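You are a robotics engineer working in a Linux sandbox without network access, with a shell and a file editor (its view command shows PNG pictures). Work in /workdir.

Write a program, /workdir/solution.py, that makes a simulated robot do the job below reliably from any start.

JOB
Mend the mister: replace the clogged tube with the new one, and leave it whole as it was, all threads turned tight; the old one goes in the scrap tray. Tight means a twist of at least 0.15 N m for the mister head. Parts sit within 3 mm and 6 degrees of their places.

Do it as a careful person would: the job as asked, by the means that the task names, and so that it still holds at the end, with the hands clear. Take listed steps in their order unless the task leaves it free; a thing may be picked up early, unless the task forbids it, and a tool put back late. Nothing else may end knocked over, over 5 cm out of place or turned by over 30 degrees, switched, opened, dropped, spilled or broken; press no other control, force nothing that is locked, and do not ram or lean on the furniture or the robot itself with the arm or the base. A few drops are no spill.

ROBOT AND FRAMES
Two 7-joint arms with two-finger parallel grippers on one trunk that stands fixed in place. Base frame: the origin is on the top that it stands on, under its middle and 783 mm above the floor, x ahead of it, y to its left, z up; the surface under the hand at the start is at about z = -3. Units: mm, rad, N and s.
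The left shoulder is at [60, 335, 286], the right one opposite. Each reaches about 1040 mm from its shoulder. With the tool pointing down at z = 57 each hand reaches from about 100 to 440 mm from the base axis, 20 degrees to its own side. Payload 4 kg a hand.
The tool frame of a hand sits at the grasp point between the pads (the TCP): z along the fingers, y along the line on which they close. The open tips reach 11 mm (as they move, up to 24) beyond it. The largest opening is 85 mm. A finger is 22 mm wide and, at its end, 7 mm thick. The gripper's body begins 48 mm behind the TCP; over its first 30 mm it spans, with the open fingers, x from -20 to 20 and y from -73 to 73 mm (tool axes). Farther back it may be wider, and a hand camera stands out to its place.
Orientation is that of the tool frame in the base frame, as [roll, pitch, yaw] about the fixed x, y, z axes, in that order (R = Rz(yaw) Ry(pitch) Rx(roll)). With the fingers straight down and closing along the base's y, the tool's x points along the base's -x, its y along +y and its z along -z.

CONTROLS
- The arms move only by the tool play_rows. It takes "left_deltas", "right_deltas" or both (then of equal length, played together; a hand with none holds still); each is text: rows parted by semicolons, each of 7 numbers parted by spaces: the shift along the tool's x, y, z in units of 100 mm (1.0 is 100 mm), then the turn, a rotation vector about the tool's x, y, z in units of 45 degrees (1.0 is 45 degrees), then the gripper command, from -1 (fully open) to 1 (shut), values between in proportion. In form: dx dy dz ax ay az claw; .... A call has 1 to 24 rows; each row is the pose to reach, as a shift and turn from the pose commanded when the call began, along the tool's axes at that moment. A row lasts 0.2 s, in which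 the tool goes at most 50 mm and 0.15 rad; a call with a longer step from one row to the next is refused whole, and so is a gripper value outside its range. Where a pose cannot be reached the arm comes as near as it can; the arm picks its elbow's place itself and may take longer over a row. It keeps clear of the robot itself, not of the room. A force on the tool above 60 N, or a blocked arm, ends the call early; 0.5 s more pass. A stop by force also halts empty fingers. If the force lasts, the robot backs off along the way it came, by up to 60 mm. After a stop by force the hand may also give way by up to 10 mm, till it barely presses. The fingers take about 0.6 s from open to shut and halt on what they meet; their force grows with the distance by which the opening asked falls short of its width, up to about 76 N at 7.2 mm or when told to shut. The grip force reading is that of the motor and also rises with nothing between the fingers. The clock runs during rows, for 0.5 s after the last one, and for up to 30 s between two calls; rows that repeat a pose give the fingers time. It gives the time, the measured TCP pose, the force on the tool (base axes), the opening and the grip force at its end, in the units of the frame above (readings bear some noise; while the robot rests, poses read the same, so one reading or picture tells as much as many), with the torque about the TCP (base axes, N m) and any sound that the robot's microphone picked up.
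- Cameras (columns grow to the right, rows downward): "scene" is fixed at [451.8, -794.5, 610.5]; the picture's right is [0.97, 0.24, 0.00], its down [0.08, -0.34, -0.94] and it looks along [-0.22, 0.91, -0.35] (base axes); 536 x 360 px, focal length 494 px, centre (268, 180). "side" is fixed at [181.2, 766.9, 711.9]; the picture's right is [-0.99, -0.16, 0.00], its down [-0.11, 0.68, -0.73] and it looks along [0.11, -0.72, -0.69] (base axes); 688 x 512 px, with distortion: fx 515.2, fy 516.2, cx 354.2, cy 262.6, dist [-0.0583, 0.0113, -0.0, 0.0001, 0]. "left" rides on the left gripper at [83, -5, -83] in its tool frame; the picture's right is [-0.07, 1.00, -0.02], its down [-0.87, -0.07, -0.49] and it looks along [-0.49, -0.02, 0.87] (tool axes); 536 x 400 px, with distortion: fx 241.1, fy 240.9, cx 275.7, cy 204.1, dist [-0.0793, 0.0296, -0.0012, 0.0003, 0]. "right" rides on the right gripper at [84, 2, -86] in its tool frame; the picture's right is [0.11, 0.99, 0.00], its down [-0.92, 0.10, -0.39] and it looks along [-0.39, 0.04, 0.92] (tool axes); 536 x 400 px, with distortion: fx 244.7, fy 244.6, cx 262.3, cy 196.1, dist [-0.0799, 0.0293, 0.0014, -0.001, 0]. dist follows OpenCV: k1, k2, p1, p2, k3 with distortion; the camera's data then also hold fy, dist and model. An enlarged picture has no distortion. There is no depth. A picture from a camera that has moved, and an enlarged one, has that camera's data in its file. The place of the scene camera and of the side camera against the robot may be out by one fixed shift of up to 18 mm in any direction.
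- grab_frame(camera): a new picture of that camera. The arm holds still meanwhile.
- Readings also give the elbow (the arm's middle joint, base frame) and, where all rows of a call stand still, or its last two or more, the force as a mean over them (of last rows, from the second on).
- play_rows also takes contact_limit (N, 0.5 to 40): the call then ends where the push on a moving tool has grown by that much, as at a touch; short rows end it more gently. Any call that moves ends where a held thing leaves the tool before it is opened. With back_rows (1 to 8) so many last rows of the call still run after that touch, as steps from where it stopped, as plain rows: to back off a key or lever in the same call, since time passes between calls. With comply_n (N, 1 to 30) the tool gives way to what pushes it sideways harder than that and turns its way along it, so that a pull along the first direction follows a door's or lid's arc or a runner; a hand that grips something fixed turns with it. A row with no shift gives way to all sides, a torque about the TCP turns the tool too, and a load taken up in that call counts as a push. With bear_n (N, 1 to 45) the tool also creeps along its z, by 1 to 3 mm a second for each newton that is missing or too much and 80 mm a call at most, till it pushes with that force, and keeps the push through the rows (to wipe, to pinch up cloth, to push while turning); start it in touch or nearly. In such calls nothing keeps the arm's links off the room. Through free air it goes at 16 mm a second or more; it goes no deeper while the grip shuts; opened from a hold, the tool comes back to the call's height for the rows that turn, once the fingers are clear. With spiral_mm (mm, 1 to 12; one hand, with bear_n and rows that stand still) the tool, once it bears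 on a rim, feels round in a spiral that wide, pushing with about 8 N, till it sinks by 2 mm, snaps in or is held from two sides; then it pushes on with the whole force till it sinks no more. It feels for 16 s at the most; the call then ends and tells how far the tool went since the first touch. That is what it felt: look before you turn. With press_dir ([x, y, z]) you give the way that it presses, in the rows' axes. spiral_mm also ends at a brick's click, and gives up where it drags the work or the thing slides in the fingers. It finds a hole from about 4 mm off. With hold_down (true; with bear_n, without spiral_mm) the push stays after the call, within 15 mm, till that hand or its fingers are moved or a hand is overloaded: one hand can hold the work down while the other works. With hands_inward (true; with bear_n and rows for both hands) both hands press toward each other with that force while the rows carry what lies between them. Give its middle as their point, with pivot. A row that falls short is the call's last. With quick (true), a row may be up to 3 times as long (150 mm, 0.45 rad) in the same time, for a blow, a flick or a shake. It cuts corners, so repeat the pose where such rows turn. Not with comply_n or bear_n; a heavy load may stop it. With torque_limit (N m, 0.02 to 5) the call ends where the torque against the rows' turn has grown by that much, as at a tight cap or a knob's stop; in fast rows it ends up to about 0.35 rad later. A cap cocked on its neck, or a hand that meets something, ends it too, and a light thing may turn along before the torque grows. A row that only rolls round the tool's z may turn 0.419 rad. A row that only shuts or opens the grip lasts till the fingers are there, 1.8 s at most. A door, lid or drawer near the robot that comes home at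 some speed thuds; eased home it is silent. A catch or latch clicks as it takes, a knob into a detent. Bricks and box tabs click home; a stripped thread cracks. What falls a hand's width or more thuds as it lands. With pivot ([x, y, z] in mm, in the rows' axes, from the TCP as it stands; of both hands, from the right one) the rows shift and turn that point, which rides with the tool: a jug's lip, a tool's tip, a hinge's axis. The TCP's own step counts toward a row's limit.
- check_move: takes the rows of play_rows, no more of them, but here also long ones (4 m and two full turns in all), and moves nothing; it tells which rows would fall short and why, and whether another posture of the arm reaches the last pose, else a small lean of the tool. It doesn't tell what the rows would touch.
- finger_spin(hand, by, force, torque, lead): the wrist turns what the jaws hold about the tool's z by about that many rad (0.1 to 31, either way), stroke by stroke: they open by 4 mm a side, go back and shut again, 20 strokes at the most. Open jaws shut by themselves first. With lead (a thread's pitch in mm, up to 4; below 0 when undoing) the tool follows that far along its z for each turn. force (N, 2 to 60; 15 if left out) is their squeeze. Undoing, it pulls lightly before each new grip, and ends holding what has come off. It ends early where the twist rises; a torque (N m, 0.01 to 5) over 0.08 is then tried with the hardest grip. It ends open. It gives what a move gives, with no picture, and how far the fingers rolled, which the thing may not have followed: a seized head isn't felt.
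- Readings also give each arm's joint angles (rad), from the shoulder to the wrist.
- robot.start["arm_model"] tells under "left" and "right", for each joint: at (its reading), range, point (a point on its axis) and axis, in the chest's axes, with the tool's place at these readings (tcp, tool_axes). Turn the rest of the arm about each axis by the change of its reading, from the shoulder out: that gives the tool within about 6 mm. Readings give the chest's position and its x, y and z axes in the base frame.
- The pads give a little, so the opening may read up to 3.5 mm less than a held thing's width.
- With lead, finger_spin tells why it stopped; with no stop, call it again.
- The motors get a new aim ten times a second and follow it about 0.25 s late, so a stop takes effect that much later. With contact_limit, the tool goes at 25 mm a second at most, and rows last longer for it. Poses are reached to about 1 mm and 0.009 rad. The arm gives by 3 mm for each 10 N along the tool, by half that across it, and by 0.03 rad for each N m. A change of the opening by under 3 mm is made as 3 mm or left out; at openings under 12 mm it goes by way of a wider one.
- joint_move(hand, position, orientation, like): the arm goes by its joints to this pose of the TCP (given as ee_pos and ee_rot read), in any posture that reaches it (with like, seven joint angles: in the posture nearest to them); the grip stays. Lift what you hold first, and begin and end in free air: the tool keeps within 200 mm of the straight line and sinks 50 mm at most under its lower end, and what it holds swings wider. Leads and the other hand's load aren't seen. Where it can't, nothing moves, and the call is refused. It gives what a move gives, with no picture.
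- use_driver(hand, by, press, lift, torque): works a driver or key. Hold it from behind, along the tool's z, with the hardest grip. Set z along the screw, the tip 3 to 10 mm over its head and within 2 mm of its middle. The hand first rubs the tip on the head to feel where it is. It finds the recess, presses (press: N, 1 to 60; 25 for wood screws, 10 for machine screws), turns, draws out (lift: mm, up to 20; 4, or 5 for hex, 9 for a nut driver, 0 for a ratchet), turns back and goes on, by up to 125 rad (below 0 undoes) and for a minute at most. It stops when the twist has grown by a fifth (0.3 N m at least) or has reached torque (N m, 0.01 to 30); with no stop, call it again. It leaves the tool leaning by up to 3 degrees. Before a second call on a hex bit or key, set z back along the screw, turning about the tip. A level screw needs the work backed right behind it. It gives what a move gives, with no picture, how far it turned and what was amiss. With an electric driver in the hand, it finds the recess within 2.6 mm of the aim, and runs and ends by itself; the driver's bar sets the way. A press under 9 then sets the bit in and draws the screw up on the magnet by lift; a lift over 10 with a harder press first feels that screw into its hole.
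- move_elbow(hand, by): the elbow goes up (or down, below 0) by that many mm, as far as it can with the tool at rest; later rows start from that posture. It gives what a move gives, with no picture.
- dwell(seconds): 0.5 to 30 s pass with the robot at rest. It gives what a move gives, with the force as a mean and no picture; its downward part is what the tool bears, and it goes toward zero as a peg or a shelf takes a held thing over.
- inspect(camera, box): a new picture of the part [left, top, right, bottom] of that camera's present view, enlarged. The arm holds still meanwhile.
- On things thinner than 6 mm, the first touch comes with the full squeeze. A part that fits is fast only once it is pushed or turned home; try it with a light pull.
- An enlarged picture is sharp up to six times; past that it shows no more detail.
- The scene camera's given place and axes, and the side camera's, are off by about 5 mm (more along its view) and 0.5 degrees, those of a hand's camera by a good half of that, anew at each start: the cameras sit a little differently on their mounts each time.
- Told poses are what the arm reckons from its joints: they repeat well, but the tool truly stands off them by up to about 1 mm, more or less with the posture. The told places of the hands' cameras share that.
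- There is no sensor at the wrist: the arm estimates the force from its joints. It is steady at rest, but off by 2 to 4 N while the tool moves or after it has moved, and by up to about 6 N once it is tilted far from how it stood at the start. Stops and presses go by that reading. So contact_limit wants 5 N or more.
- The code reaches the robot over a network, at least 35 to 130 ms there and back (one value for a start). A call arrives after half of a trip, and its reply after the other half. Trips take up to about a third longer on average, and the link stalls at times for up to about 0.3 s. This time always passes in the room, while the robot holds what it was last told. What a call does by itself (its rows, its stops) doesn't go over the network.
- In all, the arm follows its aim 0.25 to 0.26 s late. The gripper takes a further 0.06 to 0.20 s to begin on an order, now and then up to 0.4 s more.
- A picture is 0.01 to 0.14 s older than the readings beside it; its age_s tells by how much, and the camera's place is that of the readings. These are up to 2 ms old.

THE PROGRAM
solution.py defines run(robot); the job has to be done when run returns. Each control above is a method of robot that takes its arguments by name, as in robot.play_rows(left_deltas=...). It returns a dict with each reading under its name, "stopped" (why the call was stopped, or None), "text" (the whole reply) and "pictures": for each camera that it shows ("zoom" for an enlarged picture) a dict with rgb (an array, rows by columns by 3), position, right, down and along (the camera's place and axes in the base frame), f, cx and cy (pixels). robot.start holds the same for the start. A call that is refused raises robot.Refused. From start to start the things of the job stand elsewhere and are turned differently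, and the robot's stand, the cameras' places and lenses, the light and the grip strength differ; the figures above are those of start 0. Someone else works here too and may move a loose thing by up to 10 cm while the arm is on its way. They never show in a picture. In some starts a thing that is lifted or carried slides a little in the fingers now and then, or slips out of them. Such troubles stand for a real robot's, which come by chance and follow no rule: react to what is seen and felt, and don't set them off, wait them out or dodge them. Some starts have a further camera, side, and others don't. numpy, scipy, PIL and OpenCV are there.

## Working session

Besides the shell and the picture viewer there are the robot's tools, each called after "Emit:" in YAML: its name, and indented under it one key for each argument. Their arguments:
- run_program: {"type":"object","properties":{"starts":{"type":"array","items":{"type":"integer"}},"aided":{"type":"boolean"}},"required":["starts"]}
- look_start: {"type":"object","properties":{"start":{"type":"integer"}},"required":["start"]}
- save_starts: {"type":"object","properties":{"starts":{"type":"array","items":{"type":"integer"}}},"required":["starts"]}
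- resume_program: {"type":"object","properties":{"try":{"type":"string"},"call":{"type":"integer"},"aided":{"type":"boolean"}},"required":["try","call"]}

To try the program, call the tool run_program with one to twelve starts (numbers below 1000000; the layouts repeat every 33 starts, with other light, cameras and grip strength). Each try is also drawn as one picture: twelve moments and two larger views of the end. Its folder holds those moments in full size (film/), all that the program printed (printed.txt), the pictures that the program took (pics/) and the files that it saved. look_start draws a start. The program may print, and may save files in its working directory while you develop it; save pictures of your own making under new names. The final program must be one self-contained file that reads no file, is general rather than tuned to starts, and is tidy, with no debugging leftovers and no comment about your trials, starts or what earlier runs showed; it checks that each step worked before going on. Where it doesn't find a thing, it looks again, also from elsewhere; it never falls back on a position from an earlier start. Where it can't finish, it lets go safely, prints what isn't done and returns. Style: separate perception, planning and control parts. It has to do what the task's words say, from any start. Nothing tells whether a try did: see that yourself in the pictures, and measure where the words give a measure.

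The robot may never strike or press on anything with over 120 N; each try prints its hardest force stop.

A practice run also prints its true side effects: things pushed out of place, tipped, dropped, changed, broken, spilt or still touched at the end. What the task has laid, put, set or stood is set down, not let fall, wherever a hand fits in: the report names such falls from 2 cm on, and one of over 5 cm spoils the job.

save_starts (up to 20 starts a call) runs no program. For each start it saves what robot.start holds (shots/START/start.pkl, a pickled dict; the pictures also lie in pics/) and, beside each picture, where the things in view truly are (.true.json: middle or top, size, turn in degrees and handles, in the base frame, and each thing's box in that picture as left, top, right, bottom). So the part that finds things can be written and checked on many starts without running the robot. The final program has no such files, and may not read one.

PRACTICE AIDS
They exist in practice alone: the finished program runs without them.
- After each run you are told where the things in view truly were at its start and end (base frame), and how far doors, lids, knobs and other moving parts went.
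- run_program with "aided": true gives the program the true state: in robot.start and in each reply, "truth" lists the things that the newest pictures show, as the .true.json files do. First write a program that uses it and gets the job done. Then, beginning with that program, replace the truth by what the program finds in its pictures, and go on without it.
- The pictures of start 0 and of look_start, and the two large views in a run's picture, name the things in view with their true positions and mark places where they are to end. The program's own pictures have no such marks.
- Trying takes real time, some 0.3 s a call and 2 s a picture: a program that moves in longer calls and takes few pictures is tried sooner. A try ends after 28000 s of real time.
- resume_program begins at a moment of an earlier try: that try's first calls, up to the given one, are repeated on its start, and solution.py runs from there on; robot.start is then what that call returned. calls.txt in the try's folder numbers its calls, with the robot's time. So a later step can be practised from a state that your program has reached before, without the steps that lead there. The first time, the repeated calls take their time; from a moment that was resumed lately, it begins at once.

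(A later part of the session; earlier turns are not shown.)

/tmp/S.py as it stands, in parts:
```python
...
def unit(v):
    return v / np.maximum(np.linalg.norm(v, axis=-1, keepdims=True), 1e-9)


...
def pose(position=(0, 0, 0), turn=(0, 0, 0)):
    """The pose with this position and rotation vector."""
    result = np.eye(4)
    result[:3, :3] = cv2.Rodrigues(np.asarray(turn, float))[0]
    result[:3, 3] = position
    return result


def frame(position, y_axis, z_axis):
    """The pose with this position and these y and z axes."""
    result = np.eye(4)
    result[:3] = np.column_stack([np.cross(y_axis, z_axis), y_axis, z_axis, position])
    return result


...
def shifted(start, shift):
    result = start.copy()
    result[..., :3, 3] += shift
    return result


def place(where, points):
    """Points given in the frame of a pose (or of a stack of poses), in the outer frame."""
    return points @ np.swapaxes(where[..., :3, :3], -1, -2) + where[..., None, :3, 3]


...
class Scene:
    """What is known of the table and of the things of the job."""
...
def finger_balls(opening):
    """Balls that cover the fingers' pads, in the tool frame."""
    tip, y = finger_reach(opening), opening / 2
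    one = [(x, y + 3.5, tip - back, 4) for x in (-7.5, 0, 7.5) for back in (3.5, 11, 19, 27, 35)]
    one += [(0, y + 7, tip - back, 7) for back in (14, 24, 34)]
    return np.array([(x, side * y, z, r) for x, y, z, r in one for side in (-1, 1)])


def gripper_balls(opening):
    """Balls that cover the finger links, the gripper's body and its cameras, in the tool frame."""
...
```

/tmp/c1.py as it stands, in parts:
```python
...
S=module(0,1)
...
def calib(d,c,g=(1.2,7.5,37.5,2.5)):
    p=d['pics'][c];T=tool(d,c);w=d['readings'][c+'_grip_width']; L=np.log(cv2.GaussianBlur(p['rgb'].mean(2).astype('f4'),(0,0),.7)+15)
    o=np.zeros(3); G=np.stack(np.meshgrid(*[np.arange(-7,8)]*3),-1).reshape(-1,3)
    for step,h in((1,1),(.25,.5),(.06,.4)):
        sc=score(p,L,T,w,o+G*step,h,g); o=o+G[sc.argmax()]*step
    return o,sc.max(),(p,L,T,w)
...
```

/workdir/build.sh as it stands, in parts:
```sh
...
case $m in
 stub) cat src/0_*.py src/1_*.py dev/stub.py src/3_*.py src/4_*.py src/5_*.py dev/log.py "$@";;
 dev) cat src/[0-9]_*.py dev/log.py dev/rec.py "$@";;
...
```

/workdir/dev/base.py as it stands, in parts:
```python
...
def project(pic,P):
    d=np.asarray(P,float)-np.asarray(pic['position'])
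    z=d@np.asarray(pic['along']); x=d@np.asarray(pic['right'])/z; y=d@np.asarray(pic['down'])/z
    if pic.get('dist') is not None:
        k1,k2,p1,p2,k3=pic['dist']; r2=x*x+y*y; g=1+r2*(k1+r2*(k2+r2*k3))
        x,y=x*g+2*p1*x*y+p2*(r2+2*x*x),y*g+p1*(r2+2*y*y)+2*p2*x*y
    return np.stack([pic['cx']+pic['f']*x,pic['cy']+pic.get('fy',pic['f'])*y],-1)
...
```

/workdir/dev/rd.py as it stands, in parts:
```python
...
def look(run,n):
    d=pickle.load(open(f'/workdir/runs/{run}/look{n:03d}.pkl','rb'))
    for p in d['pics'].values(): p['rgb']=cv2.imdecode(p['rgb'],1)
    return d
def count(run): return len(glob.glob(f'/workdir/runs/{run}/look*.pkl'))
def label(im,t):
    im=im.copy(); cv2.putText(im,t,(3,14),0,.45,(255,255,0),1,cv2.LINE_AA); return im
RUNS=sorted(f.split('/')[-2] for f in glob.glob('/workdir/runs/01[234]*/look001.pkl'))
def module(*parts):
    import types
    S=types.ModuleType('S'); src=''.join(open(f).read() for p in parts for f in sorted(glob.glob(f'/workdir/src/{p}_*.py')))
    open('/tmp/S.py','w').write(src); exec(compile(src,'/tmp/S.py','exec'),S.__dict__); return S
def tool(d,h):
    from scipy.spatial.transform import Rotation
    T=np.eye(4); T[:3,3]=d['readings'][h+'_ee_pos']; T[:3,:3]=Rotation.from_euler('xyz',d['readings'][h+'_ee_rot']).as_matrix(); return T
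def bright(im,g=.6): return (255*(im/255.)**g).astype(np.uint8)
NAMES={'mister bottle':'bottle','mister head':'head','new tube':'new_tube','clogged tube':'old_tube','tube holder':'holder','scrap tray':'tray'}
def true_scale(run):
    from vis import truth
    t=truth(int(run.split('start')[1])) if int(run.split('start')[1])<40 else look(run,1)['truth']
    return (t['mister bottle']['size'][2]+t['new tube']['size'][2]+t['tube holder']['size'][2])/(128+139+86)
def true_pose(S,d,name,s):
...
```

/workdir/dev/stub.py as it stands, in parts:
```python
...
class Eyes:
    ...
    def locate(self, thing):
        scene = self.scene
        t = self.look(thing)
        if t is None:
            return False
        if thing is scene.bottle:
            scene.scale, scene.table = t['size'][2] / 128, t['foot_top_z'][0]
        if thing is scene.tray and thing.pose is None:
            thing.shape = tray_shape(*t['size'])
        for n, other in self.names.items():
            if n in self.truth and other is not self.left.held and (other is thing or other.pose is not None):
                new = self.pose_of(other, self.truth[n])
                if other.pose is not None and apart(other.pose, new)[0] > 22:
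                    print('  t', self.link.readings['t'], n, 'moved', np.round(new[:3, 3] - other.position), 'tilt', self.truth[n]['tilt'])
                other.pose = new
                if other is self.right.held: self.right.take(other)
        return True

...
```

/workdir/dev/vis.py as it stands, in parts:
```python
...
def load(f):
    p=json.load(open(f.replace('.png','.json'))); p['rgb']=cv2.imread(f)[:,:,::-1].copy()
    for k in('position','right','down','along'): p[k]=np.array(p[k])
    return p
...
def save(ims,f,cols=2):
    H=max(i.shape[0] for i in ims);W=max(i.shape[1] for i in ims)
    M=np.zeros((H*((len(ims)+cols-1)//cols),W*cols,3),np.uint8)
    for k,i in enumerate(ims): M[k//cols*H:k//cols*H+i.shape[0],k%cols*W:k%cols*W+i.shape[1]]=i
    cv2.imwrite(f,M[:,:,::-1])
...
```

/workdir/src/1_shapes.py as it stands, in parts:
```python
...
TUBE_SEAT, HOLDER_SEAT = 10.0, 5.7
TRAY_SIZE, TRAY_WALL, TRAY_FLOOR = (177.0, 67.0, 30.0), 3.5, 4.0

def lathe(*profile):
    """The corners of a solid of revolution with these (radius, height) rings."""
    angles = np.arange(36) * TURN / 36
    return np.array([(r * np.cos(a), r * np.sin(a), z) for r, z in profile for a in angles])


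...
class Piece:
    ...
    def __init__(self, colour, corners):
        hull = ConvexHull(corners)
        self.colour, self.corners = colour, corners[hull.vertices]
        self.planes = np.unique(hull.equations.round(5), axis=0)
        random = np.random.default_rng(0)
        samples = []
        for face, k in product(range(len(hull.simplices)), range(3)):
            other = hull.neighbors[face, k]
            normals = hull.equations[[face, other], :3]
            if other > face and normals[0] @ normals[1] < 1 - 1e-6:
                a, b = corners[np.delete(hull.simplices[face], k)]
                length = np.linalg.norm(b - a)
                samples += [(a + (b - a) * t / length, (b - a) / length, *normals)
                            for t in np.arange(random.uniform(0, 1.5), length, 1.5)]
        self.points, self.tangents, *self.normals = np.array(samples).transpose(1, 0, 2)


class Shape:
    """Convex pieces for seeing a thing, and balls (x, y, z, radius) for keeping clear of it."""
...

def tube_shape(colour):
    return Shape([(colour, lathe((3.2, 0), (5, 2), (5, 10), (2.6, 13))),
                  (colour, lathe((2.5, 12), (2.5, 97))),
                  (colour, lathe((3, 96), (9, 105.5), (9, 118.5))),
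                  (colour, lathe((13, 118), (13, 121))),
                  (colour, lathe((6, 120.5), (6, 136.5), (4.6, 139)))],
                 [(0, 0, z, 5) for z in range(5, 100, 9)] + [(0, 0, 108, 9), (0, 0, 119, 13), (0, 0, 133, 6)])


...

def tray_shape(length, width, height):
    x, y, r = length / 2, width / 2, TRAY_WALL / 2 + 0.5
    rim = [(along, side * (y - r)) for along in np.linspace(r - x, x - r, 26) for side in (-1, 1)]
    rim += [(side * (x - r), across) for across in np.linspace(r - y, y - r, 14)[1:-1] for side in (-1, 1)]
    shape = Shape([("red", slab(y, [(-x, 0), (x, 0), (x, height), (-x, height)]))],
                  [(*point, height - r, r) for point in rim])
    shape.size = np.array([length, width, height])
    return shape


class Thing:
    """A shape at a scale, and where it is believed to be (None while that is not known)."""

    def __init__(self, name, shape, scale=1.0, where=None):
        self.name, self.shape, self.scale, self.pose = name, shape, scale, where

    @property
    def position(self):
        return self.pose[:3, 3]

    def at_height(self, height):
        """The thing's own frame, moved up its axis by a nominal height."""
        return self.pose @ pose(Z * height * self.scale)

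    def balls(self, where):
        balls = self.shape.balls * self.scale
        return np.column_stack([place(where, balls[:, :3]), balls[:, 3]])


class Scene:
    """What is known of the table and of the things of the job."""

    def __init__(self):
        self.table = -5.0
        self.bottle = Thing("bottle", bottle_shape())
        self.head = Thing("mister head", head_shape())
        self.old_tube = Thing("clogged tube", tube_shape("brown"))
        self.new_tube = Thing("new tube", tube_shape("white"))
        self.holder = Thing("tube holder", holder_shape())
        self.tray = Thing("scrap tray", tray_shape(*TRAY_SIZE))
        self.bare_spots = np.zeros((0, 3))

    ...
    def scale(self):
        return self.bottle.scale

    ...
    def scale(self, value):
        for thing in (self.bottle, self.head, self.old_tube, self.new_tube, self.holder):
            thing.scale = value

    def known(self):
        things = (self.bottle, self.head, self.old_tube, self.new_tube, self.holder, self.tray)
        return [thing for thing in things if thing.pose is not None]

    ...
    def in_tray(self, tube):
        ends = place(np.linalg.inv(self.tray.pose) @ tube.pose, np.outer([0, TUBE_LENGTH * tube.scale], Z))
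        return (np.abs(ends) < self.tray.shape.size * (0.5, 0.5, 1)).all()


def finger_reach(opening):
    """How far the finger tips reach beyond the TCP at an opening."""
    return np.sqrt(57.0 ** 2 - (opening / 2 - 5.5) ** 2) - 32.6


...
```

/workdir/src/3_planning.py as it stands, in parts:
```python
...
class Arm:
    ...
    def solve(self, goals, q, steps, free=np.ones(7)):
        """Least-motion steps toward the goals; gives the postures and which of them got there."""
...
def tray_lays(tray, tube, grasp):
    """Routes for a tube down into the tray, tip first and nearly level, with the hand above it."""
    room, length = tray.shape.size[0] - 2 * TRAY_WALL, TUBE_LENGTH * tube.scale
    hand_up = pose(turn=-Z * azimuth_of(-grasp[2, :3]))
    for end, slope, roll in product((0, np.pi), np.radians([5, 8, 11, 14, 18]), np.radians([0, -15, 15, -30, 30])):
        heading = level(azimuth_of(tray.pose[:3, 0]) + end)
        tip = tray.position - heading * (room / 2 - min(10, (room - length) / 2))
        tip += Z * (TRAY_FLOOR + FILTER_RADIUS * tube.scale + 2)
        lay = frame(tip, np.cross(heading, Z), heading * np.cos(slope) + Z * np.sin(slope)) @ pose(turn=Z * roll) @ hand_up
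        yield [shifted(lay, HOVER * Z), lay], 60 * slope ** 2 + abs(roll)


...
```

```bash
cd /workdir && cat > /tmp/c2.py <<'EOF'
import sys; sys.path.insert(0,'/workdir/dev'); sys.path.insert(0,'/tmp')
from rd import *
from c1 import calib,S,project
out=[]
def hit(eye,P,planes):
    a=planes[:,:3]@eye+planes[:,3]; b=(P-eye)@planes[:,:3].T
    t=-a/np.where(abs(b)<1e-9,1e-9,b)
    ent=np.where(b<0,t,-np.inf).max(1); ex=np.where(b>=0,t,np.inf).min(1)
    return np.where((ent<ex)&(ex>0),ent,np.inf)
rng=np.random.default_rng(0)
for run in RUNS:
    if run in('012_start3','013_start3'): continue
    s=true_scale(run); d=look(run,1); off={c:calib(d,c)[0] for c in('left','right')}
    sc=S.Scene(); sc.scale=s; sc.new_tube.shape.pieces[0].colour='blue'
    for n in range(1,count(run)+1):
        d=look(run,n); solids=[]
        for name,a in NAMES.items():
            th=getattr(sc,a); T=true_pose(S,d,name,s)
            if T is None: continue
            for k,pc in enumerate(th.shape.pieces):
                nw=pc.planes[:,:3]@T[:3,:3].T; c0=pc.corners.mean(0)
                solids.append((a,k,pc.colour,np.column_stack([nw,pc.planes[:,3]*th.scale-nw@T[:3,3]]),S.place(T,th.scale*(c0+.5*(pc.points[rng.integers(len(pc.points),size=14)]-c0)))))
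        balls=[]
        for h in('left','right'):
            b=np.vstack([S.gripper_balls(d['readings'][h+'_grip_width']),S.finger_balls(d['readings'][h+'_grip_width'])]); b[:,:3]=S.place(tool(d,h),b[:,:3]); balls.append(b)
        balls=np.vstack(balls)
        for c in('left','right'):
            p=dict(d['pics'][c]); p['position']=eye=p['position']+tool(d,c)[:3,:3]@off[c]; im=cv2.GaussianBlur(p['rgb'].astype('f4'),(0,0),.8)
            B=balls[np.linalg.norm(balls[:,:3]-eye,axis=1)>balls[:,3]+8]
            for j,(a,k,col,pl,P) in enumerate(solids):
                H=np.array([hit(eye,P,x[3]) if x[0]!='tray' or a=='tray' else np.full(len(P),np.inf) for x in solids]); ok=H.argmin(0)==j
                r=P-eye; L=np.linalg.norm(r,axis=1); al=(r/L[:,None])@(B[:,:3]-eye).T
                ok&=~((((B[:,:3]-eye)**2).sum(1)-al**2<(B[:,3]+2)**2)&(al>0)&(al<L[:,None])).any(1)
                uv=project(p,P); ok&=(r@p['along']>.4*L)&(uv>1).all(1)&(uv<(535,399)).all(1)
                for u,v in uv[ok].astype(int): out.append((run,n,c,a,k,col,*im[v,u]))
pickle.dump(out,open('/tmp/cols.pkl','wb')); print(len(out))
EOF
python /tmp/c2.py && cat > /tmp/c3.py <<'EOF'
import sys; sys.path.insert(0,'/workdir/dev')
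from rd import *
out=pickle.load(open('/tmp/cols.pkl','rb'))
run=np.array([o[0] for o in out]);cam=np.array([o[2] for o in out]);col=np.array([o[5] for o in out]);th=np.array([o[3] for o in out]);rgb=np.array([o[6:] for o in out]);num=np.array([o[1] for o in out]);pc=np.array([o[4] for o in out])
def feat(rgb):
    L=np.log(rgb+8.); return np.stack([L[...,0]-L[...,2],L[...,1]-(L[...,0]+L[...,2])/2,L.mean(-1)],-1)
F=feat(rgb)
def white(im):
    f=feat(cv2.resize(im,None,fx=.25,fy=.25,interpolation=cv2.INTER_AREA)).reshape(-1,3); w=np.zeros(2)
    for sg in(.35,.25,.15,.15):
        k=np.exp(2*f[:,2]-.5*(((f[:,:2]-w)/(sg,sg/2))**2).sum(1)); m=k@f/k.sum(); w=m[:2]
    return m
if __name__=='__main__':
  np.set_printoptions(precision=2,suppress=True,linewidth=220)
  print('cols: white-est | head white, bottle green, head green, red, tan, brown, blue (minus est)')
  for r in sorted(set(run)):
    d=look(r,1)
    for c in('left','right'):
        m=(run==r)&(cam==c); w=white(d['pics'][c]['rgb'])
        sel=[(col=='white')&(th=='head'),(col=='green')&(th=='bottle'),(col=='green')&(th=='head'),col=='red',col=='tan',(col=='brown')&(pc>1),col=='blue']
        print(r[9:],c[0],'%.2f %.2f %.1f'%tuple(w),'|',' | '.join('%5.2f %5.2f %4.1f'%tuple(np.median(F[m&s],0)-w) if (m&s).any() else '-' for s in sel))
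EOF
python /tmp/c3.py
```

```text
59690
cols: white-est | head white, bottle green, head green, red, tan, brown, blue (minus est)
0 l 0.10 0.01 4.9 | -0.08 -0.01  0.4 | -0.28  0.51 -0.8 | -0.08  0.40 -0.4 |  0.69 -0.63 -1.2 |  0.45  0.08 -0.1 |  0.19 -0.01 -0.5 | -
0 r 0.07 0.03 5.1 | -0.12  0.01 -0.5 | -0.38  0.64 -1.1 | -0.09  0.20 -1.3 |  0.95 -0.62 -1.8 |  0.36  0.10 -1.0 |  0.48  0.03 -0.8 | -
2 l 0.49 -0.01 4.8 | -0.05  0.02  0.5 | -0.32  0.39 -0.9 | -0.14  0.45 -0.6 |  0.75 -0.42 -1.6 |  0.41  0.08 -0.8 |  0.42 -0.02 -1.7 | -
2 r -0.05 0.04 4.8 | -0.00  0.01  0.3 | -0.39  0.48 -1.1 | -0.27  0.45 -1.1 |  0.72 -0.39 -1.6 |  0.48  0.08 -0.8 |  0.57  0.00 -1.2 | -
1 l 0.14 -0.04 4.9 | -0.01  0.01  0.3 | -0.19  0.47 -0.6 | -0.27  0.56 -0.8 |  0.88 -0.41 -1.6 |  0.25  0.01 -0.7 |  0.41  0.02 -1.6 | -0.87  0.04 -0.3
1 r 0.03 0.05 4.8 | -0.08  0.02 -0.1 | -0.24  0.56 -0.8 | -0.32  0.40 -1.3 |  1.11 -0.55 -1.6 |  0.31  0.03 -0.8 |  0.55 -0.02 -1.6 | -1.13  0.09 -0.5
10 l -0.00 0.02 4.8 |  0.00  0.00  0.3 | -0.27  0.54 -1.0 | -0.18  0.56 -0.7 |  0.73 -0.43 -1.5 |  0.58  0.10 -0.4 |  0.62  0.03 -0.3 | -0.88 -0.03 -0.4
10 r -0.06 0.01 4.8 |  0.02  0.00  0.1 | -0.23  0.60 -1.1 | -0.03  0.37 -0.8 |  0.76 -0.53 -1.7 |  0.59  0.11 -0.7 |  0.63 -0.01 -0.7 | -1.17  0.03 -1.0
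11 l 0.04 -0.00 5.2 | -0.01  0.00  0.0 | -0.17  0.48 -1.1 | -0.21  0.31 -1.0 |  0.94 -0.23 -1.7 |  0.52  0.05 -0.5 |  0.56  0.03 -0.7 | -0.89  0.00 -0.8
11 r 0.01 -0.01 4.9 |  0.01  0.01 -0.1 | -0.14  0.57 -1.1 | -0.26  0.39 -1.2 |  0.99 -0.32 -1.5 |  0.55  0.06 -0.8 |  0.37  0.03 -1.0 | -1.18  0.06 -1.1
4 l 0.22 0.06 4.9 | -0.05  0.03 -0.2 | -0.46  0.60 -1.1 | -0.44  0.48 -1.1 |  0.96 -0.23 -0.9 |  0.82  0.20 -0.3 |  0.61  0.04 -0.6 | -1.02  0.02 -1.0
4 r 0.05 0.03 4.7 | -0.16  0.02 -0.3 | -0.55  0.58 -1.1 | -0.22  0.22 -1.1 |  1.02 -0.25 -1.7 |  0.54  0.17 -0.7 |  0.51  0.02 -0.8 | -1.14  0.02 -1.2
7 l 0.10 -0.00 5.0 | -0.02  0.01  0.3 | -0.32  0.55 -0.9 | -0.11  0.40 -0.4 |  0.70 -0.45 -1.7 |  0.55  0.09 -0.1 |  0.70  0.02 -0.8 | -0.84 -0.01 -0.1
7 r 0.13 0.02 4.6 | -0.06  0.01  0.5 | -0.42  0.47 -0.6 | -0.05  0.21 -0.2 |  0.68 -0.42 -1.5 |  0.42  0.08 -0.3 |  0.45  0.05 -0.6 | -1.15  0.03 -0.5
8 l -0.02 0.00 5.2 |  0.00  0.00  0.3 | -0.28  0.44 -1.1 | -0.29  0.42 -0.8 |  0.86 -0.36 -1.6 |  0.59  0.10 -0.2 |  0.61  0.05 -0.6 | -0.96 -0.01 -0.4
8 r 0.05 -0.03 4.7 | -0.16  0.03 -0.1 | -0.22  0.43 -0.9 | -0.23  0.27 -1.2 |  0.87 -0.32 -1.6 |  0.58  0.09 -0.5 |  0.48  0.05 -0.6 | -1.20  0.03 -0.9
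9 l 0.12 0.06 5.1 | -0.01  0.01  0.3 | -0.18  0.62 -1.1 | -0.13  0.44 -0.8 |  0.80 -0.62 -1.3 |  0.59  0.00 -0.3 |  0.60  0.04 -0.4 | -0.87 -0.04 -0.6
9 r 0.01 -0.01 4.8 | -0.10  0.01  0.0 | -0.38  0.62 -1.1 | -0.13  0.39 -1.4 |  1.03 -0.61 -1.5 |  0.55  0.01 -0.4 |  0.62  0.06 -0.8 | -1.14 -0.03 -1.0
12 l 0.06 0.06 4.8 | -0.08 -0.02  0.3 | -0.45  0.59 -0.7 | -0.42  0.45 -0.8 |  0.71 -0.47 -1.4 |  0.43  0.03 -0.3 |  0.34  0.02 -1.5 | -0.98 -0.03 -0.3
12 r -0.00 0.08 4.7 | -0.02  0.01 -0.0 | -0.31  0.57 -0.7 | -0.25  0.42 -1.1 |  0.75 -0.54 -1.3 |  0.42  0.02 -0.6 |  0.38 -0.00 -1.6 | -1.04  0.04 -0.9
14 l 0.10 0.04 4.9 | -0.03 -0.00  0.5 | -0.19  0.53 -0.6 | -0.09  0.32 -0.3 |  0.75 -0.50 -1.3 |  0.50  0.05  0.1 |  0.51  0.07 -0.6 | -0.85 -0.09 -0.3
14 r -0.02 0.05 4.8 | -0.05  0.02 -0.2 | -0.23  0.62 -1.1 | -0.18  0.51 -1.1 |  0.88 -0.58 -1.7 |  0.46  0.07 -0.7 |  0.62  0.03 -1.5 | -1.10 -0.07 -1.1
16 l 0.08 -0.04 5.0 |  0.01  0.00  0.2 | -0.13  0.47 -1.0 | -0.15  0.55 -0.9 |  0.88 -0.28 -1.4 |  0.46  0.02 -0.1 |  0.53 -0.06 -0.8 | -0.82  0.05 -0.5
16 r 0.05 -0.06 4.8 | -0.06  0.02 -0.3 | -0.16  0.62 -0.9 | -0.19  0.57 -1.0 |  1.17 -0.35 -1.6 |  0.59  0.04 -0.5 |  0.64 -0.07 -1.2 | -1.39  0.22 -1.2
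22 l 0.13 0.06 5.1 | -0.05  0.02 -0.5 | -0.24  0.52 -1.2 | -0.26  0.47 -1.6 |  0.86 -0.34 -1.2 |  0.59  0.10 -0.4 |  0.83  0.12 -1.1 | -1.06 -0.06 -0.9
22 r 0.08 -0.04 4.8 | -0.06  0.04 -0.3 | -0.15  0.59 -1.1 | -0.23  0.56 -1.5 |  1.10 -0.37 -0.8 |  0.42  0.11 -0.8 |  0.80  0.14 -1.1 | -1.33 -0.05 -1.0
3 l 0.05 0.02 5.0 | -0.01  0.01  0.0 | -0.22  0.42 -1.0 | -0.13  0.32 -0.8 |  0.71 -0.56 -1.8 |  0.61  0.13 -0.5 |  0.76  0.09 -0.9 | -1.05 -0.05 -0.7
3 r 0.03 0.04 4.8 | -0.09  0.02 -0.1 | -0.11  0.44 -0.6 | -0.28  0.44 -1.3 |  0.69 -0.66 -1.6 |  0.51  0.10 -0.6 |  0.73  0.06 -0.9 | -1.14 -0.01 -0.6
5 l 0.07 0.05 4.9 | -0.01 -0.01  0.2 | -0.37  0.47 -0.9 | -0.12  0.33 -0.6 |  1.03 -0.26 -1.4 |  0.42 -0.00 -0.2 |  0.78  0.12 -0.8 | -1.18 -0.07 -1.0
5 r 0.05 0.06 4.8 |  0.01 -0.00  0.3 | -0.15  0.55 -0.8 | -0.33  0.42 -1.1 |  1.18 -0.35 -1.6 |  0.44 -0.01 -0.5 |  0.74  0.12 -0.7 | -1.27 -0.05 -1.0
```

```bash
cd /workdir && python - <<'EOF'
import re
f='src/1_shapes.py'; s=open(f).read()
s=s.replace('''TRAY_SIZE, TRAY_WALL, TRAY_FLOOR = (177.0, 67.0, 30.0), 3.5, 4.0''','''TRAY_SIZE, TRAY_WALL, TRAY_FLOOR = np.array([177.0, 67.0, 30.0]), 3.5, 4.0''')
s=s.replace('''        self.points, self.tangents, *self.normals = np.array(samples).transpose(1, 0, 2)
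''','''        self.points, self.tangents, *self.normals = np.array(samples).transpose(1, 0, 2)
        self.middle = (corners.min(0) + corners.max(0)) / 2
        self.spokes = random.choice(self.points, 10) - self.middle
''')
s=s.replace('''def tube_shape(colour):
    return Shape([(colour, lathe((3.2, 0)''','''def tube_shape(colour, filter_colour):
    return Shape([(filter_colour, lathe((3.2, 0)''')
a=s.index('def tray_shape'); b=s.index('class Thing')
s=s[:a]+'''def tray_shape():
    (x, y, top), r = TRAY_SIZE * (0.5, 0.5, 1), TRAY_WALL / 2 + 0.5
    corners = np.vstack([lathe((6, 0), (6, top)) + (u, v, 0) for u in (6 - x, x - 6) for v in (6 - y, y - 6)])
    rim = [(along, side * (y - r)) for along in np.linspace(r - x, x - r, 26) for side in (-1, 1)]
    rim += [(side * (x - r), across) for across in np.linspace(r - y, y - r, 14)[1:-1] for side in (-1, 1)]
    return Shape([("red", corners)], [(*point, top - r, r) for point in rim])


'''+s[b:]
s=s.replace('''        balls = self.shape.balls * self.scale
        return np.column_stack([place(where, balls[:, :3]), balls[:, 3]])
''','''        balls = self.shape.balls
        return np.column_stack([place(where, balls[:, :3] * self.scale), balls[:, 3] * np.max(self.scale)])

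    def solids(self):
        """For each piece, the planes that bound it in the base frame."""
        to_shape = np.linalg.inv(self.pose * np.append(np.ones(3) * self.scale, 1))
        return [piece.planes @ to_shape for piece in self.shape.pieces]
''')
s=s.replace('tube_shape("brown")','tube_shape("brown", "brown")').replace('tube_shape("white")','tube_shape("white", "blue")').replace('tray_shape(*TRAY_SIZE))','tray_shape(), np.ones(3))')
s=s.replace('self.tray.shape.size *','TRAY_SIZE * self.tray.scale *')
open(f,'w').write(s)
f='src/3_planning.py'; s=open(f).read()
s=s.replace('tray.shape.size[0] - 2','TRAY_SIZE[0] * tray.scale[0] - 2'); open(f,'w').write(s)
f='dev/stub.py'; s=open(f).read()
s=s.replace("thing.shape = tray_shape(*t['size'])","thing.scale = t['size'] / TRAY_SIZE"); open(f,'w').write(s)
EOF
cat > src/2_perception.py <<'EOF'


# ================================================================ perception

# The ranges of warmth, greenness and lightness of each colour, as logarithms against white.
COLOURS = {"white": ((-0.2, 0.12), (-0.04, 0.06), (-0.7, 9)),
           "green": ((-0.7, 0.15), (0.28, 9), (-9, 9)),
           "red": ((0.55, 9), (-9, -0.22), (-9, 9)),
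           "tan": ((0.3, 0.9), (0, 0.22), (-1.0, 9)),
           "brown": ((0.3, 0.9), (-0.08, 0.16), (-1.7, 0)),
           "blue": ((-9, -0.8), (-0.1, 0.25), (-1.2, 9))}
COLOUR_SLACK = np.float32([0.12, 0.06, 0.3])


def tones(rgb):
    red, green, blue = np.moveaxis(np.log(rgb + 8), -1, 0)
    return np.stack([red - blue, green - (red + blue) / 2, (red + green + blue) / 3], -1)


def white_point(rgb):
    """The tone of a picture's light, nearly grey parts."""
    samples, white = tones(rgb[::4, ::4]).reshape(-1, 3), np.zeros(3)
    for slack in (0.35, 0.25, 0.15, 0.15):
        cast = (samples - white)[:, :2] / (slack, slack / 2)
        white = np.average(samples, 0, np.exp(2 * samples[:, 2] - (cast ** 2).sum(1) / 2))
    return np.float32(white)


def likeness(tone, colour):
    """How well tones, taken against white, match a colour: from 0 to 1."""
    excess = (tone - np.clip(tone, *np.float32(COLOURS[colour]).T)) / COLOUR_SLACK
    return np.exp(-(excess ** 2).sum(-1) / 2)


class View:
    """One picture from a hand's camera, in which points of the base frame can be looked up."""

    def __init__(self, picture, tool, balls):
        self.rgb = cv2.GaussianBlur(np.float32(picture["rgb"]), (0, 0), 0.7)
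        self.eye, self.tool = np.array(picture["position"], float), tool
        self.axes = np.array([picture[axis] for axis in ("right", "down", "along")], float)
        self.focal = np.array([picture["f"], picture.get("fy", picture["f"])])
        self.centre = np.array([picture["cx"], picture["cy"]]) - 0.5
        self.distortion = picture.get("dist", np.zeros(5))
        self.white = white_point(self.rgb)
        self.balls = balls[np.linalg.norm(balls[:, :3] - self.eye, axis=1) > balls[:, 3] + 15]

    def pixels(self, points):
        """Where the points show, and which of them lie within the picture."""
        x, y, depth = np.moveaxis((points - self.eye) @ self.axes.T, -1, 0)
        x, y = (np.clip(value / np.maximum(depth, 1), -3, 3) for value in (x, y))
        (k1, k2, p1, p2, k3), r2 = self.distortion, x * x + y * y
        radial = 1 + r2 * (k1 + r2 * (k2 + r2 * k3)) + 2 * (p1 * y + p2 * x)
        pixels = self.centre + self.focal * np.stack([x * radial + p2 * r2, y * radial + p1 * r2], -1)
        return pixels, (depth > 10) & (r2 < 4) & ((pixels > 1) & (pixels + 2 < self.rgb.shape[1::-1])).all(-1)

    def colours(self, points):
        """The colours seen at a table of points, and which of the points lie within the picture."""
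        pixels, within = self.pixels(points)
        return cv2.remap(self.rgb, np.float32(pixels), None, cv2.INTER_LINEAR, borderMode=cv2.BORDER_REPLICATE), within

    def shows(self, colour, points):
        rgb, within = self.colours(points)
        return likeness(tones(rgb) - self.white, colour) * within

    def entry(self, planes, points):
        """Where the lines of sight to the points enter a solid, as shares of their lengths; infinite where they miss it."""
        closing = (points - self.eye) @ planes[:, :3].T + 1e-9
        share = -(planes @ (*self.eye, 1)) / closing
        first, last = np.where(closing < 0, share, 0).max(1), np.where(closing > 0, share, np.inf).min(1)
        return np.where(first < last, first, np.inf)

    def sees(self, points, solids):
        """Which of the points lie within the picture, and behind neither a hand nor one of the solids."""
        rays, centres = points - self.eye, self.balls[:, :3] - self.eye
        along = unit(rays) @ centres.T
        overlap = along ** 2 + (self.balls[:, 3] + 1.5) ** 2 - (centres ** 2).sum(1)
        blocked = (overlap > 0) & (along > 0) & (along - np.sqrt(np.abs(overlap)) < np.linalg.norm(rays, axis=1)[:, None])
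        seen = self.pixels(points)[1] & ~blocked.any(1)
        for planes in solids:
            seen[seen] = self.entry(planes, points[seen]) > 1
        return seen


def mounting_error(view, opening):
    """How far a hand's camera sits from its told place, in tool axes, found from the light sides of the finger pads."""
    inner, outer, near, far = 1.2, 7.5, 2.5, 37.5
    marks = [(y, back, outward, 0, y == inner or back > 14)
             for back in np.linspace(6, 35, 15) for y, outward in ((inner, -1), (outer, 1))]
    marks += [(y, back, 0, outward, False)
              for y in np.linspace(inner + 1, outer - 1, 8) for back, outward in ((near, 1.8), (far, -1.3))]
    marks = np.array([(11, side * (opening / 2 + y), finger_reach(opening) - back, 0, side * dy, dz, darker)
                      for y, back, dy, dz, darker in marks for side in (-1, 1)])
    points, outward, darker_outside = marks[:, :3], marks[:, 3:6], marks[:, 6] > 0
    error, grid = np.zeros(3), np.array(list(product(range(-8, 9), repeat=3)))
    for step, span in ((1.1, 1.0), (0.25, 0.5), (0.06, 0.4)):
        errors = error + grid * step
        inside, outside = (np.log(view.colours(place(view.tool, points + way * outward - errors[:, None]))[0].mean(-1) + 15)
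                           for way in (-span, span))
        contrast = np.where(darker_outside, inside - outside, np.abs(inside - outside))
        error = errors[np.tanh(contrast / 0.4).sum(1).argmax()]
    return error


def outline(thing, view, others):
    """The points of a thing's outline that a view shows, with their outward normals and their colours."""
    parts, solids, turn = [], thing.solids(), thing.pose[:3, :3]
    eye = (view.eye - thing.position) @ turn / thing.scale
    for piece in thing.shape.pieces:
        facing = [((piece.points - eye) * normal).sum(1) for normal in piece.normals]
        rim = facing[0] * facing[1] < 0
        points = place(thing.pose, piece.points[rim] * thing.scale)
        normals = np.cross(piece.tangents[rim] @ turn.T, unit(points - view.eye))
        normals *= np.sign((normals @ turn * sum(piece.normals)[rim]).sum(1, keepdims=True))
        beside = points + 0.8 * unit(normals)
        seen = view.sees(beside, others) & (np.linalg.norm(normals, axis=1) > 0.1)
        for other, planes in zip(thing.shape.pieces, solids):
            if other is not piece:
                seen &= view.entry(planes, beside) > (9 if other.colour == piece.colour else 1)
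        parts.append((points[seen], normals[seen], np.full(seen.sum(), piece.colour)))
    return [np.concatenate(part) for part in zip(*parts)]


def edges_across(view, points, normals, colours, pixel, reach):
    """The four likeliest edges along each normal: how far out they lie, in mm, and how like that colour's edge they are."""
    step = np.maximum(0.7 * pixel, reach / 18)[:, None]
    line = points[:, None] + (step * np.arange(-21, 22))[..., None] * normals[:, None]
    aside = np.cross(normals, unit(points - view.eye))[:, None] * pixel[:, None, None]
    rgb, within = (np.mean(part, 0) for part in zip(*(view.colours(line + k * aside) for k in (-1.3, 0, 1.3))))
    like = np.zeros(within.shape)
    for colour in set(colours):
        like[colours == colour] = likeness(tones(rgb[colours == colour]) - view.white, colour)
    change = np.linalg.norm(rgb[:, 3:-1] - rgb[:, 1:-3], axis=-1)
    before, here, after = change[:, :-2], change[:, 1:-1], change[:, 2:]
    contrast = (here / (rgb[:, 3:-3].mean(-1) + 40)) ** 2
    inside, outside = np.maximum(like[:, :-6], like[:, 1:-5]), np.minimum(like[:, 5:-1], like[:, 6:])
    strength = contrast / (contrast + 0.08 ** 2) * (0.2 + 0.8 * inside) * (1 - 0.5 * outside)
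    strength *= (here > before) & (here >= after) & (within[:, 3:-3] == 1)
    places = step * (np.arange(-18, 19) + np.clip((after - before) / np.maximum(2 * here - before - after, 1e-6), -1, 1) / 2)
    best = np.argsort(-strength * np.exp(-(places / reach[:, None]) ** 2), axis=1)[:, :4]
    return np.take_along_axis(places, best, 1), np.take_along_axis(strength, best, 1)


class Guess(Thing):
    """A pose that a thing may have, to be fitted to the pictures.

    `doubt` gives the spreads of three shifts, three turns (in degrees) and the scale, about the `pivot` frame.
    After the fit, `support` is the share of the outline that lies on fitting edges, and `seen` its length in pixels.
    """

    def __init__(self, thing, where, doubt, pivot=None):
        super().__init__(thing.name, thing.shape, thing.scale, where)
        self.pivot = pose(where[:3, 3]) if pivot is None else pivot
        self.doubt = np.array([*doubt[:3], *np.radians(doubt[3:6]), *[doubt[6]] * np.size(thing.scale)])
        self.support = self.seen = 0.0

    def measure(self, views, others, state, share):
        """For the outline's points: their rates of change with the state, their edges, their pixel sizes and lengths."""
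        parts, count = [], len(self.doubt)
        for k, view in enumerate(views):
            points, normals, colours = outline(self, view, others)
            if len(points) < 5:
                continue
            lengths, normals = 1.5 * np.linalg.norm(normals, axis=1), unit(normals)
            pixel = (points - view.eye) @ view.axes[2] / view.focal[0]
            stretch = (normals @ self.pose[:3, :3]) * ((points - self.position) @ self.pose[:3, :3])
            moves = [normals @ self.pivot[:3, :3], np.cross(points - self.pivot[:3, 3], normals) @ self.pivot[:3, :3],
                     stretch if np.ndim(self.scale) else stretch.sum(1, keepdims=True)]
            rates, own = np.zeros((len(points), len(state))), slice(count + 3 * k, count + 3 * k + 3)
            rates[:, :count] = np.hstack(moves) * self.doubt
            rates[:, own] = normals * (0.3 + 0.005 * np.linalg.norm(points.mean(0) - view.tool[:3, 3]))
            points = points + normals * (rates[:, own] @ state[own])[:, None]
            reach = np.maximum(2.5 * share * np.linalg.norm(rates, axis=1), 3 * pixel + 1)
            parts.append((rates, *edges_across(view, points, normals, colours, pixel, reach), pixel, lengths, reach))
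        return [np.concatenate(part) for part in zip(*parts)]

    def fit(self, views, others):
        """Move to where the outline best lies on edges.  Each view may be off by a little, too."""
        state, random = np.zeros(len(self.doubt) + 3 * len(views)), np.random.default_rng(0)
        for share in (1, 0.4, 0.15, 0):
            measured = self.measure(views, others, state, share)
            if not measured:
                self.support = self.seen = 0.0
                return self
            rates, places, strengths, pixel, lengths, reach = measured
            sharp = np.hypot(0.9 * pixel, 0.5)
            weights = lengths / sharp

            def matches(steps, blur):
                misses = (places - (steps @ rates.T)[..., None]) / blur[:, None]
                return strengths / (1 + misses ** 2 / 4) ** 2

            def ranked(steps, blur):
                return steps[np.argsort(((state + steps) ** 2).sum(1) / 2 - 0.15 * matches(steps, blur).max(-1) @ weights)]

            steps = random.normal(0, 1, (300 if share else 1, len(state))) * share * (np.arange(len(state)) < len(self.doubt))
            steps = np.vstack([0 * state, ranked(steps * rates.any(0), np.maximum(sharp, reach / 8))[:6]])
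            for blur in np.maximum(sharp, np.outer([1 / 8, 1 / 8, 1 / 12, 1 / 16, 0, 0], reach)):
                found = matches(steps, blur)
                targets = np.take_along_axis(places[None], found.argmax(-1)[..., None], -1)
                pulls = rates.T * (0.15 * found.max(-1) * weights / blur ** 2)[:, None]
                steps = np.linalg.solve(pulls @ rates + np.eye(len(state)), pulls @ targets - state[:, None])[..., 0]
            step = ranked(steps, sharp)[0]
            state += step
            change = step[:len(self.doubt)] * self.doubt
            self.pose = self.pivot @ pose(change[:3], change[3:6]) @ np.linalg.inv(self.pivot) @ self.pose
            self.pivot = self.pivot @ pose(change[:3])
            self.scale = self.scale * (1 + change[6:].reshape(np.shape(self.scale)))
            self.support, self.seen = np.average(matches(step, 1.3 * sharp).max(-1), weights=weights), weights.sum()
        self.state = state
        return self
EOF
cat > dev/pv.py <<'EOF'
"""helpers to test perception on recorded looks"""
import os
os.environ['OMP_NUM_THREADS']=os.environ['OPENBLAS_NUM_THREADS']='1'
import sys; sys.path.insert(0,'/workdir/dev')
from rd import *
cv2.setNumThreads(1)
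np.set_printoptions(precision=1,suppress=True,linewidth=220)
S=module(0,1,2)
def hand_balls(d):
    out=[]
    for h in('left','right'):
        w=d['readings'][h+'_grip_width']; b=np.vstack([S.gripper_balls(w),S.finger_balls(w)]); b[:,:3]=S.place(tool(d,h),b[:,:3]); out.append(b)
    return np.vstack(out)
CAL={}
def views(run,d):
    if run not in CAL:
        d1=look(run,1); CAL[run]={}
        for c in('left','right'):
            v=S.View(d1['pics'][c],tool(d1,c),hand_balls(d1)); CAL[run][c]=(S.mounting_error(v,d1['readings'][c+'_grip_width']),v.white)
    out=[]
    for c in('left','right'):
        v=S.View(d['pics'][c],tool(d,c),hand_balls(d)); v.eye+=v.tool[:3,:3]@CAL[run][c][0]; v.white=CAL[run][c][1]; out.append(v)
    return out
def true_scene(run,d):
    sc=S.Scene(); sc.scale=s=true_scale(run)
    for n,a in NAMES.items(): getattr(sc,a).pose=true_pose(S,d,n,s)
    if 'scrap tray' in d['truth']: sc.tray.scale=d['truth']['scrap tray']['size']/S.TRAY_SIZE
    return sc
def others(sc,thing): return [p for t in sc.known() if t is not thing and t is not sc.tray for p in t.solids()]
def overlay(v,g,oth,size=380,text='',extra=None):
    P=S.outline(g,v,oth)[0]
    if len(P)<3: P=g.balls(g.pose)[:,:3]
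    uv=v.pixels(P)[0]; c=(uv.min(0)+uv.max(0))/2; h=min(max(np.ptp(uv,axis=0).max()*.6,25),270); k=size/(2*h)
    M=np.array([[k,0,size/2-k*c[0]],[0,k,size/2-k*c[1]]])
    im=cv2.warpAffine(bright(v.rgb,.7),M,(size,size),flags=cv2.INTER_CUBIC)
    for q in uv: cv2.circle(im,tuple((M@(*q,1)*16).astype(int)),14,(255,0,255),-1,cv2.LINE_AA,4)
    return label(im,text)
EOF
cat > /tmp/t1.py <<'EOF'
import sys; sys.path.insert(0,'/workdir/dev')
from pv import *
import time
run='014_start22'; ims=[]
for n,a in((4,'bottle'),(6,'bottle'),(6,'head'),(3,'tray'),(3,'holder'),(9,'old_tube'),(13,'new_tube'),(17,'head'),(19,'head'),(20,'head')):
    d=look(run,n); V=views(run,d); sc=true_scene(run,d); th=getattr(sc,a); oth=others(sc,th)
    t=time.time(); g=S.Guess(th,S.shifted(th.pose,(3,-3,1)),(5,5,3,0,0,8*(a in('head','tray')),0.02)).fit(V,oth)
    print(n,a,g.position-th.position,np.round(g.scale/th.scale,3).tolist(),'%.2f %.0f'%(g.support,g.seen),g.state[-6:],'%.2fs'%(time.time()-t))
    ims+=[overlay(v,g,oth,text=f'{n} {a}') for v in V]
save(ims,'/tmp/a.png',5)
EOF
python /tmp/t1.py 2>&1 | tail -20
```

```text
4 bottle [-0.3 -0.4  0.7] 1.001 0.84 395 [ 0.7 -0.3 -0.2 -0.4  0.2  0. ] 0.13s
6 bottle [-0.4  0.7 -1.3] 0.98 0.77 271 [-0.1 -1.2 -0.  -0.   0.5 -0.1] 0.11s
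6 head [-0.5 -1.2  1.3] 0.997 0.59 742 [-0.5 -1.  -0.2  0.4  0.9  0.2] 0.15s
3 tray [2.  0.  1.4] [0.995, 0.991, 0.997] 0.79 355 [-0.2  0.1 -0.1  0.1  0.2  0.4] 0.17s
3 holder [ 2.  -1.6  1.3] 1.001 0.77 237 [ 0.3  0.1 -0.1 -0.7  0.1  0.3] 0.11s
9 old_tube [ 0.1  0.8 -0.3] 1.003 0.68 181 [-0.   0.  -0.7 -0.   0.1  0.5] 0.08s
13 new_tube [0.  0.3 0.1] 1.003 0.56 285 [-0.3  0.1 -0.3  0.2 -0.   0.2] 0.12s
17 head [ 0.1 -0.   0.6] 0.996 0.44 531 [ 0.1 -0.2  0.1 -0.2  0.3 -0.2] 0.15s
19 head [0.8 0.3 0.5] 1.016 0.66 417 [-0.1  0.5 -0.4  0.1 -0.7  0.6] 0.11s
20 head [-0.4 -1.1  1.2] 0.999 0.61 862 [ 0.8 -0.2 -0.3 -0.8  0.2  0.3] 0.20s
```

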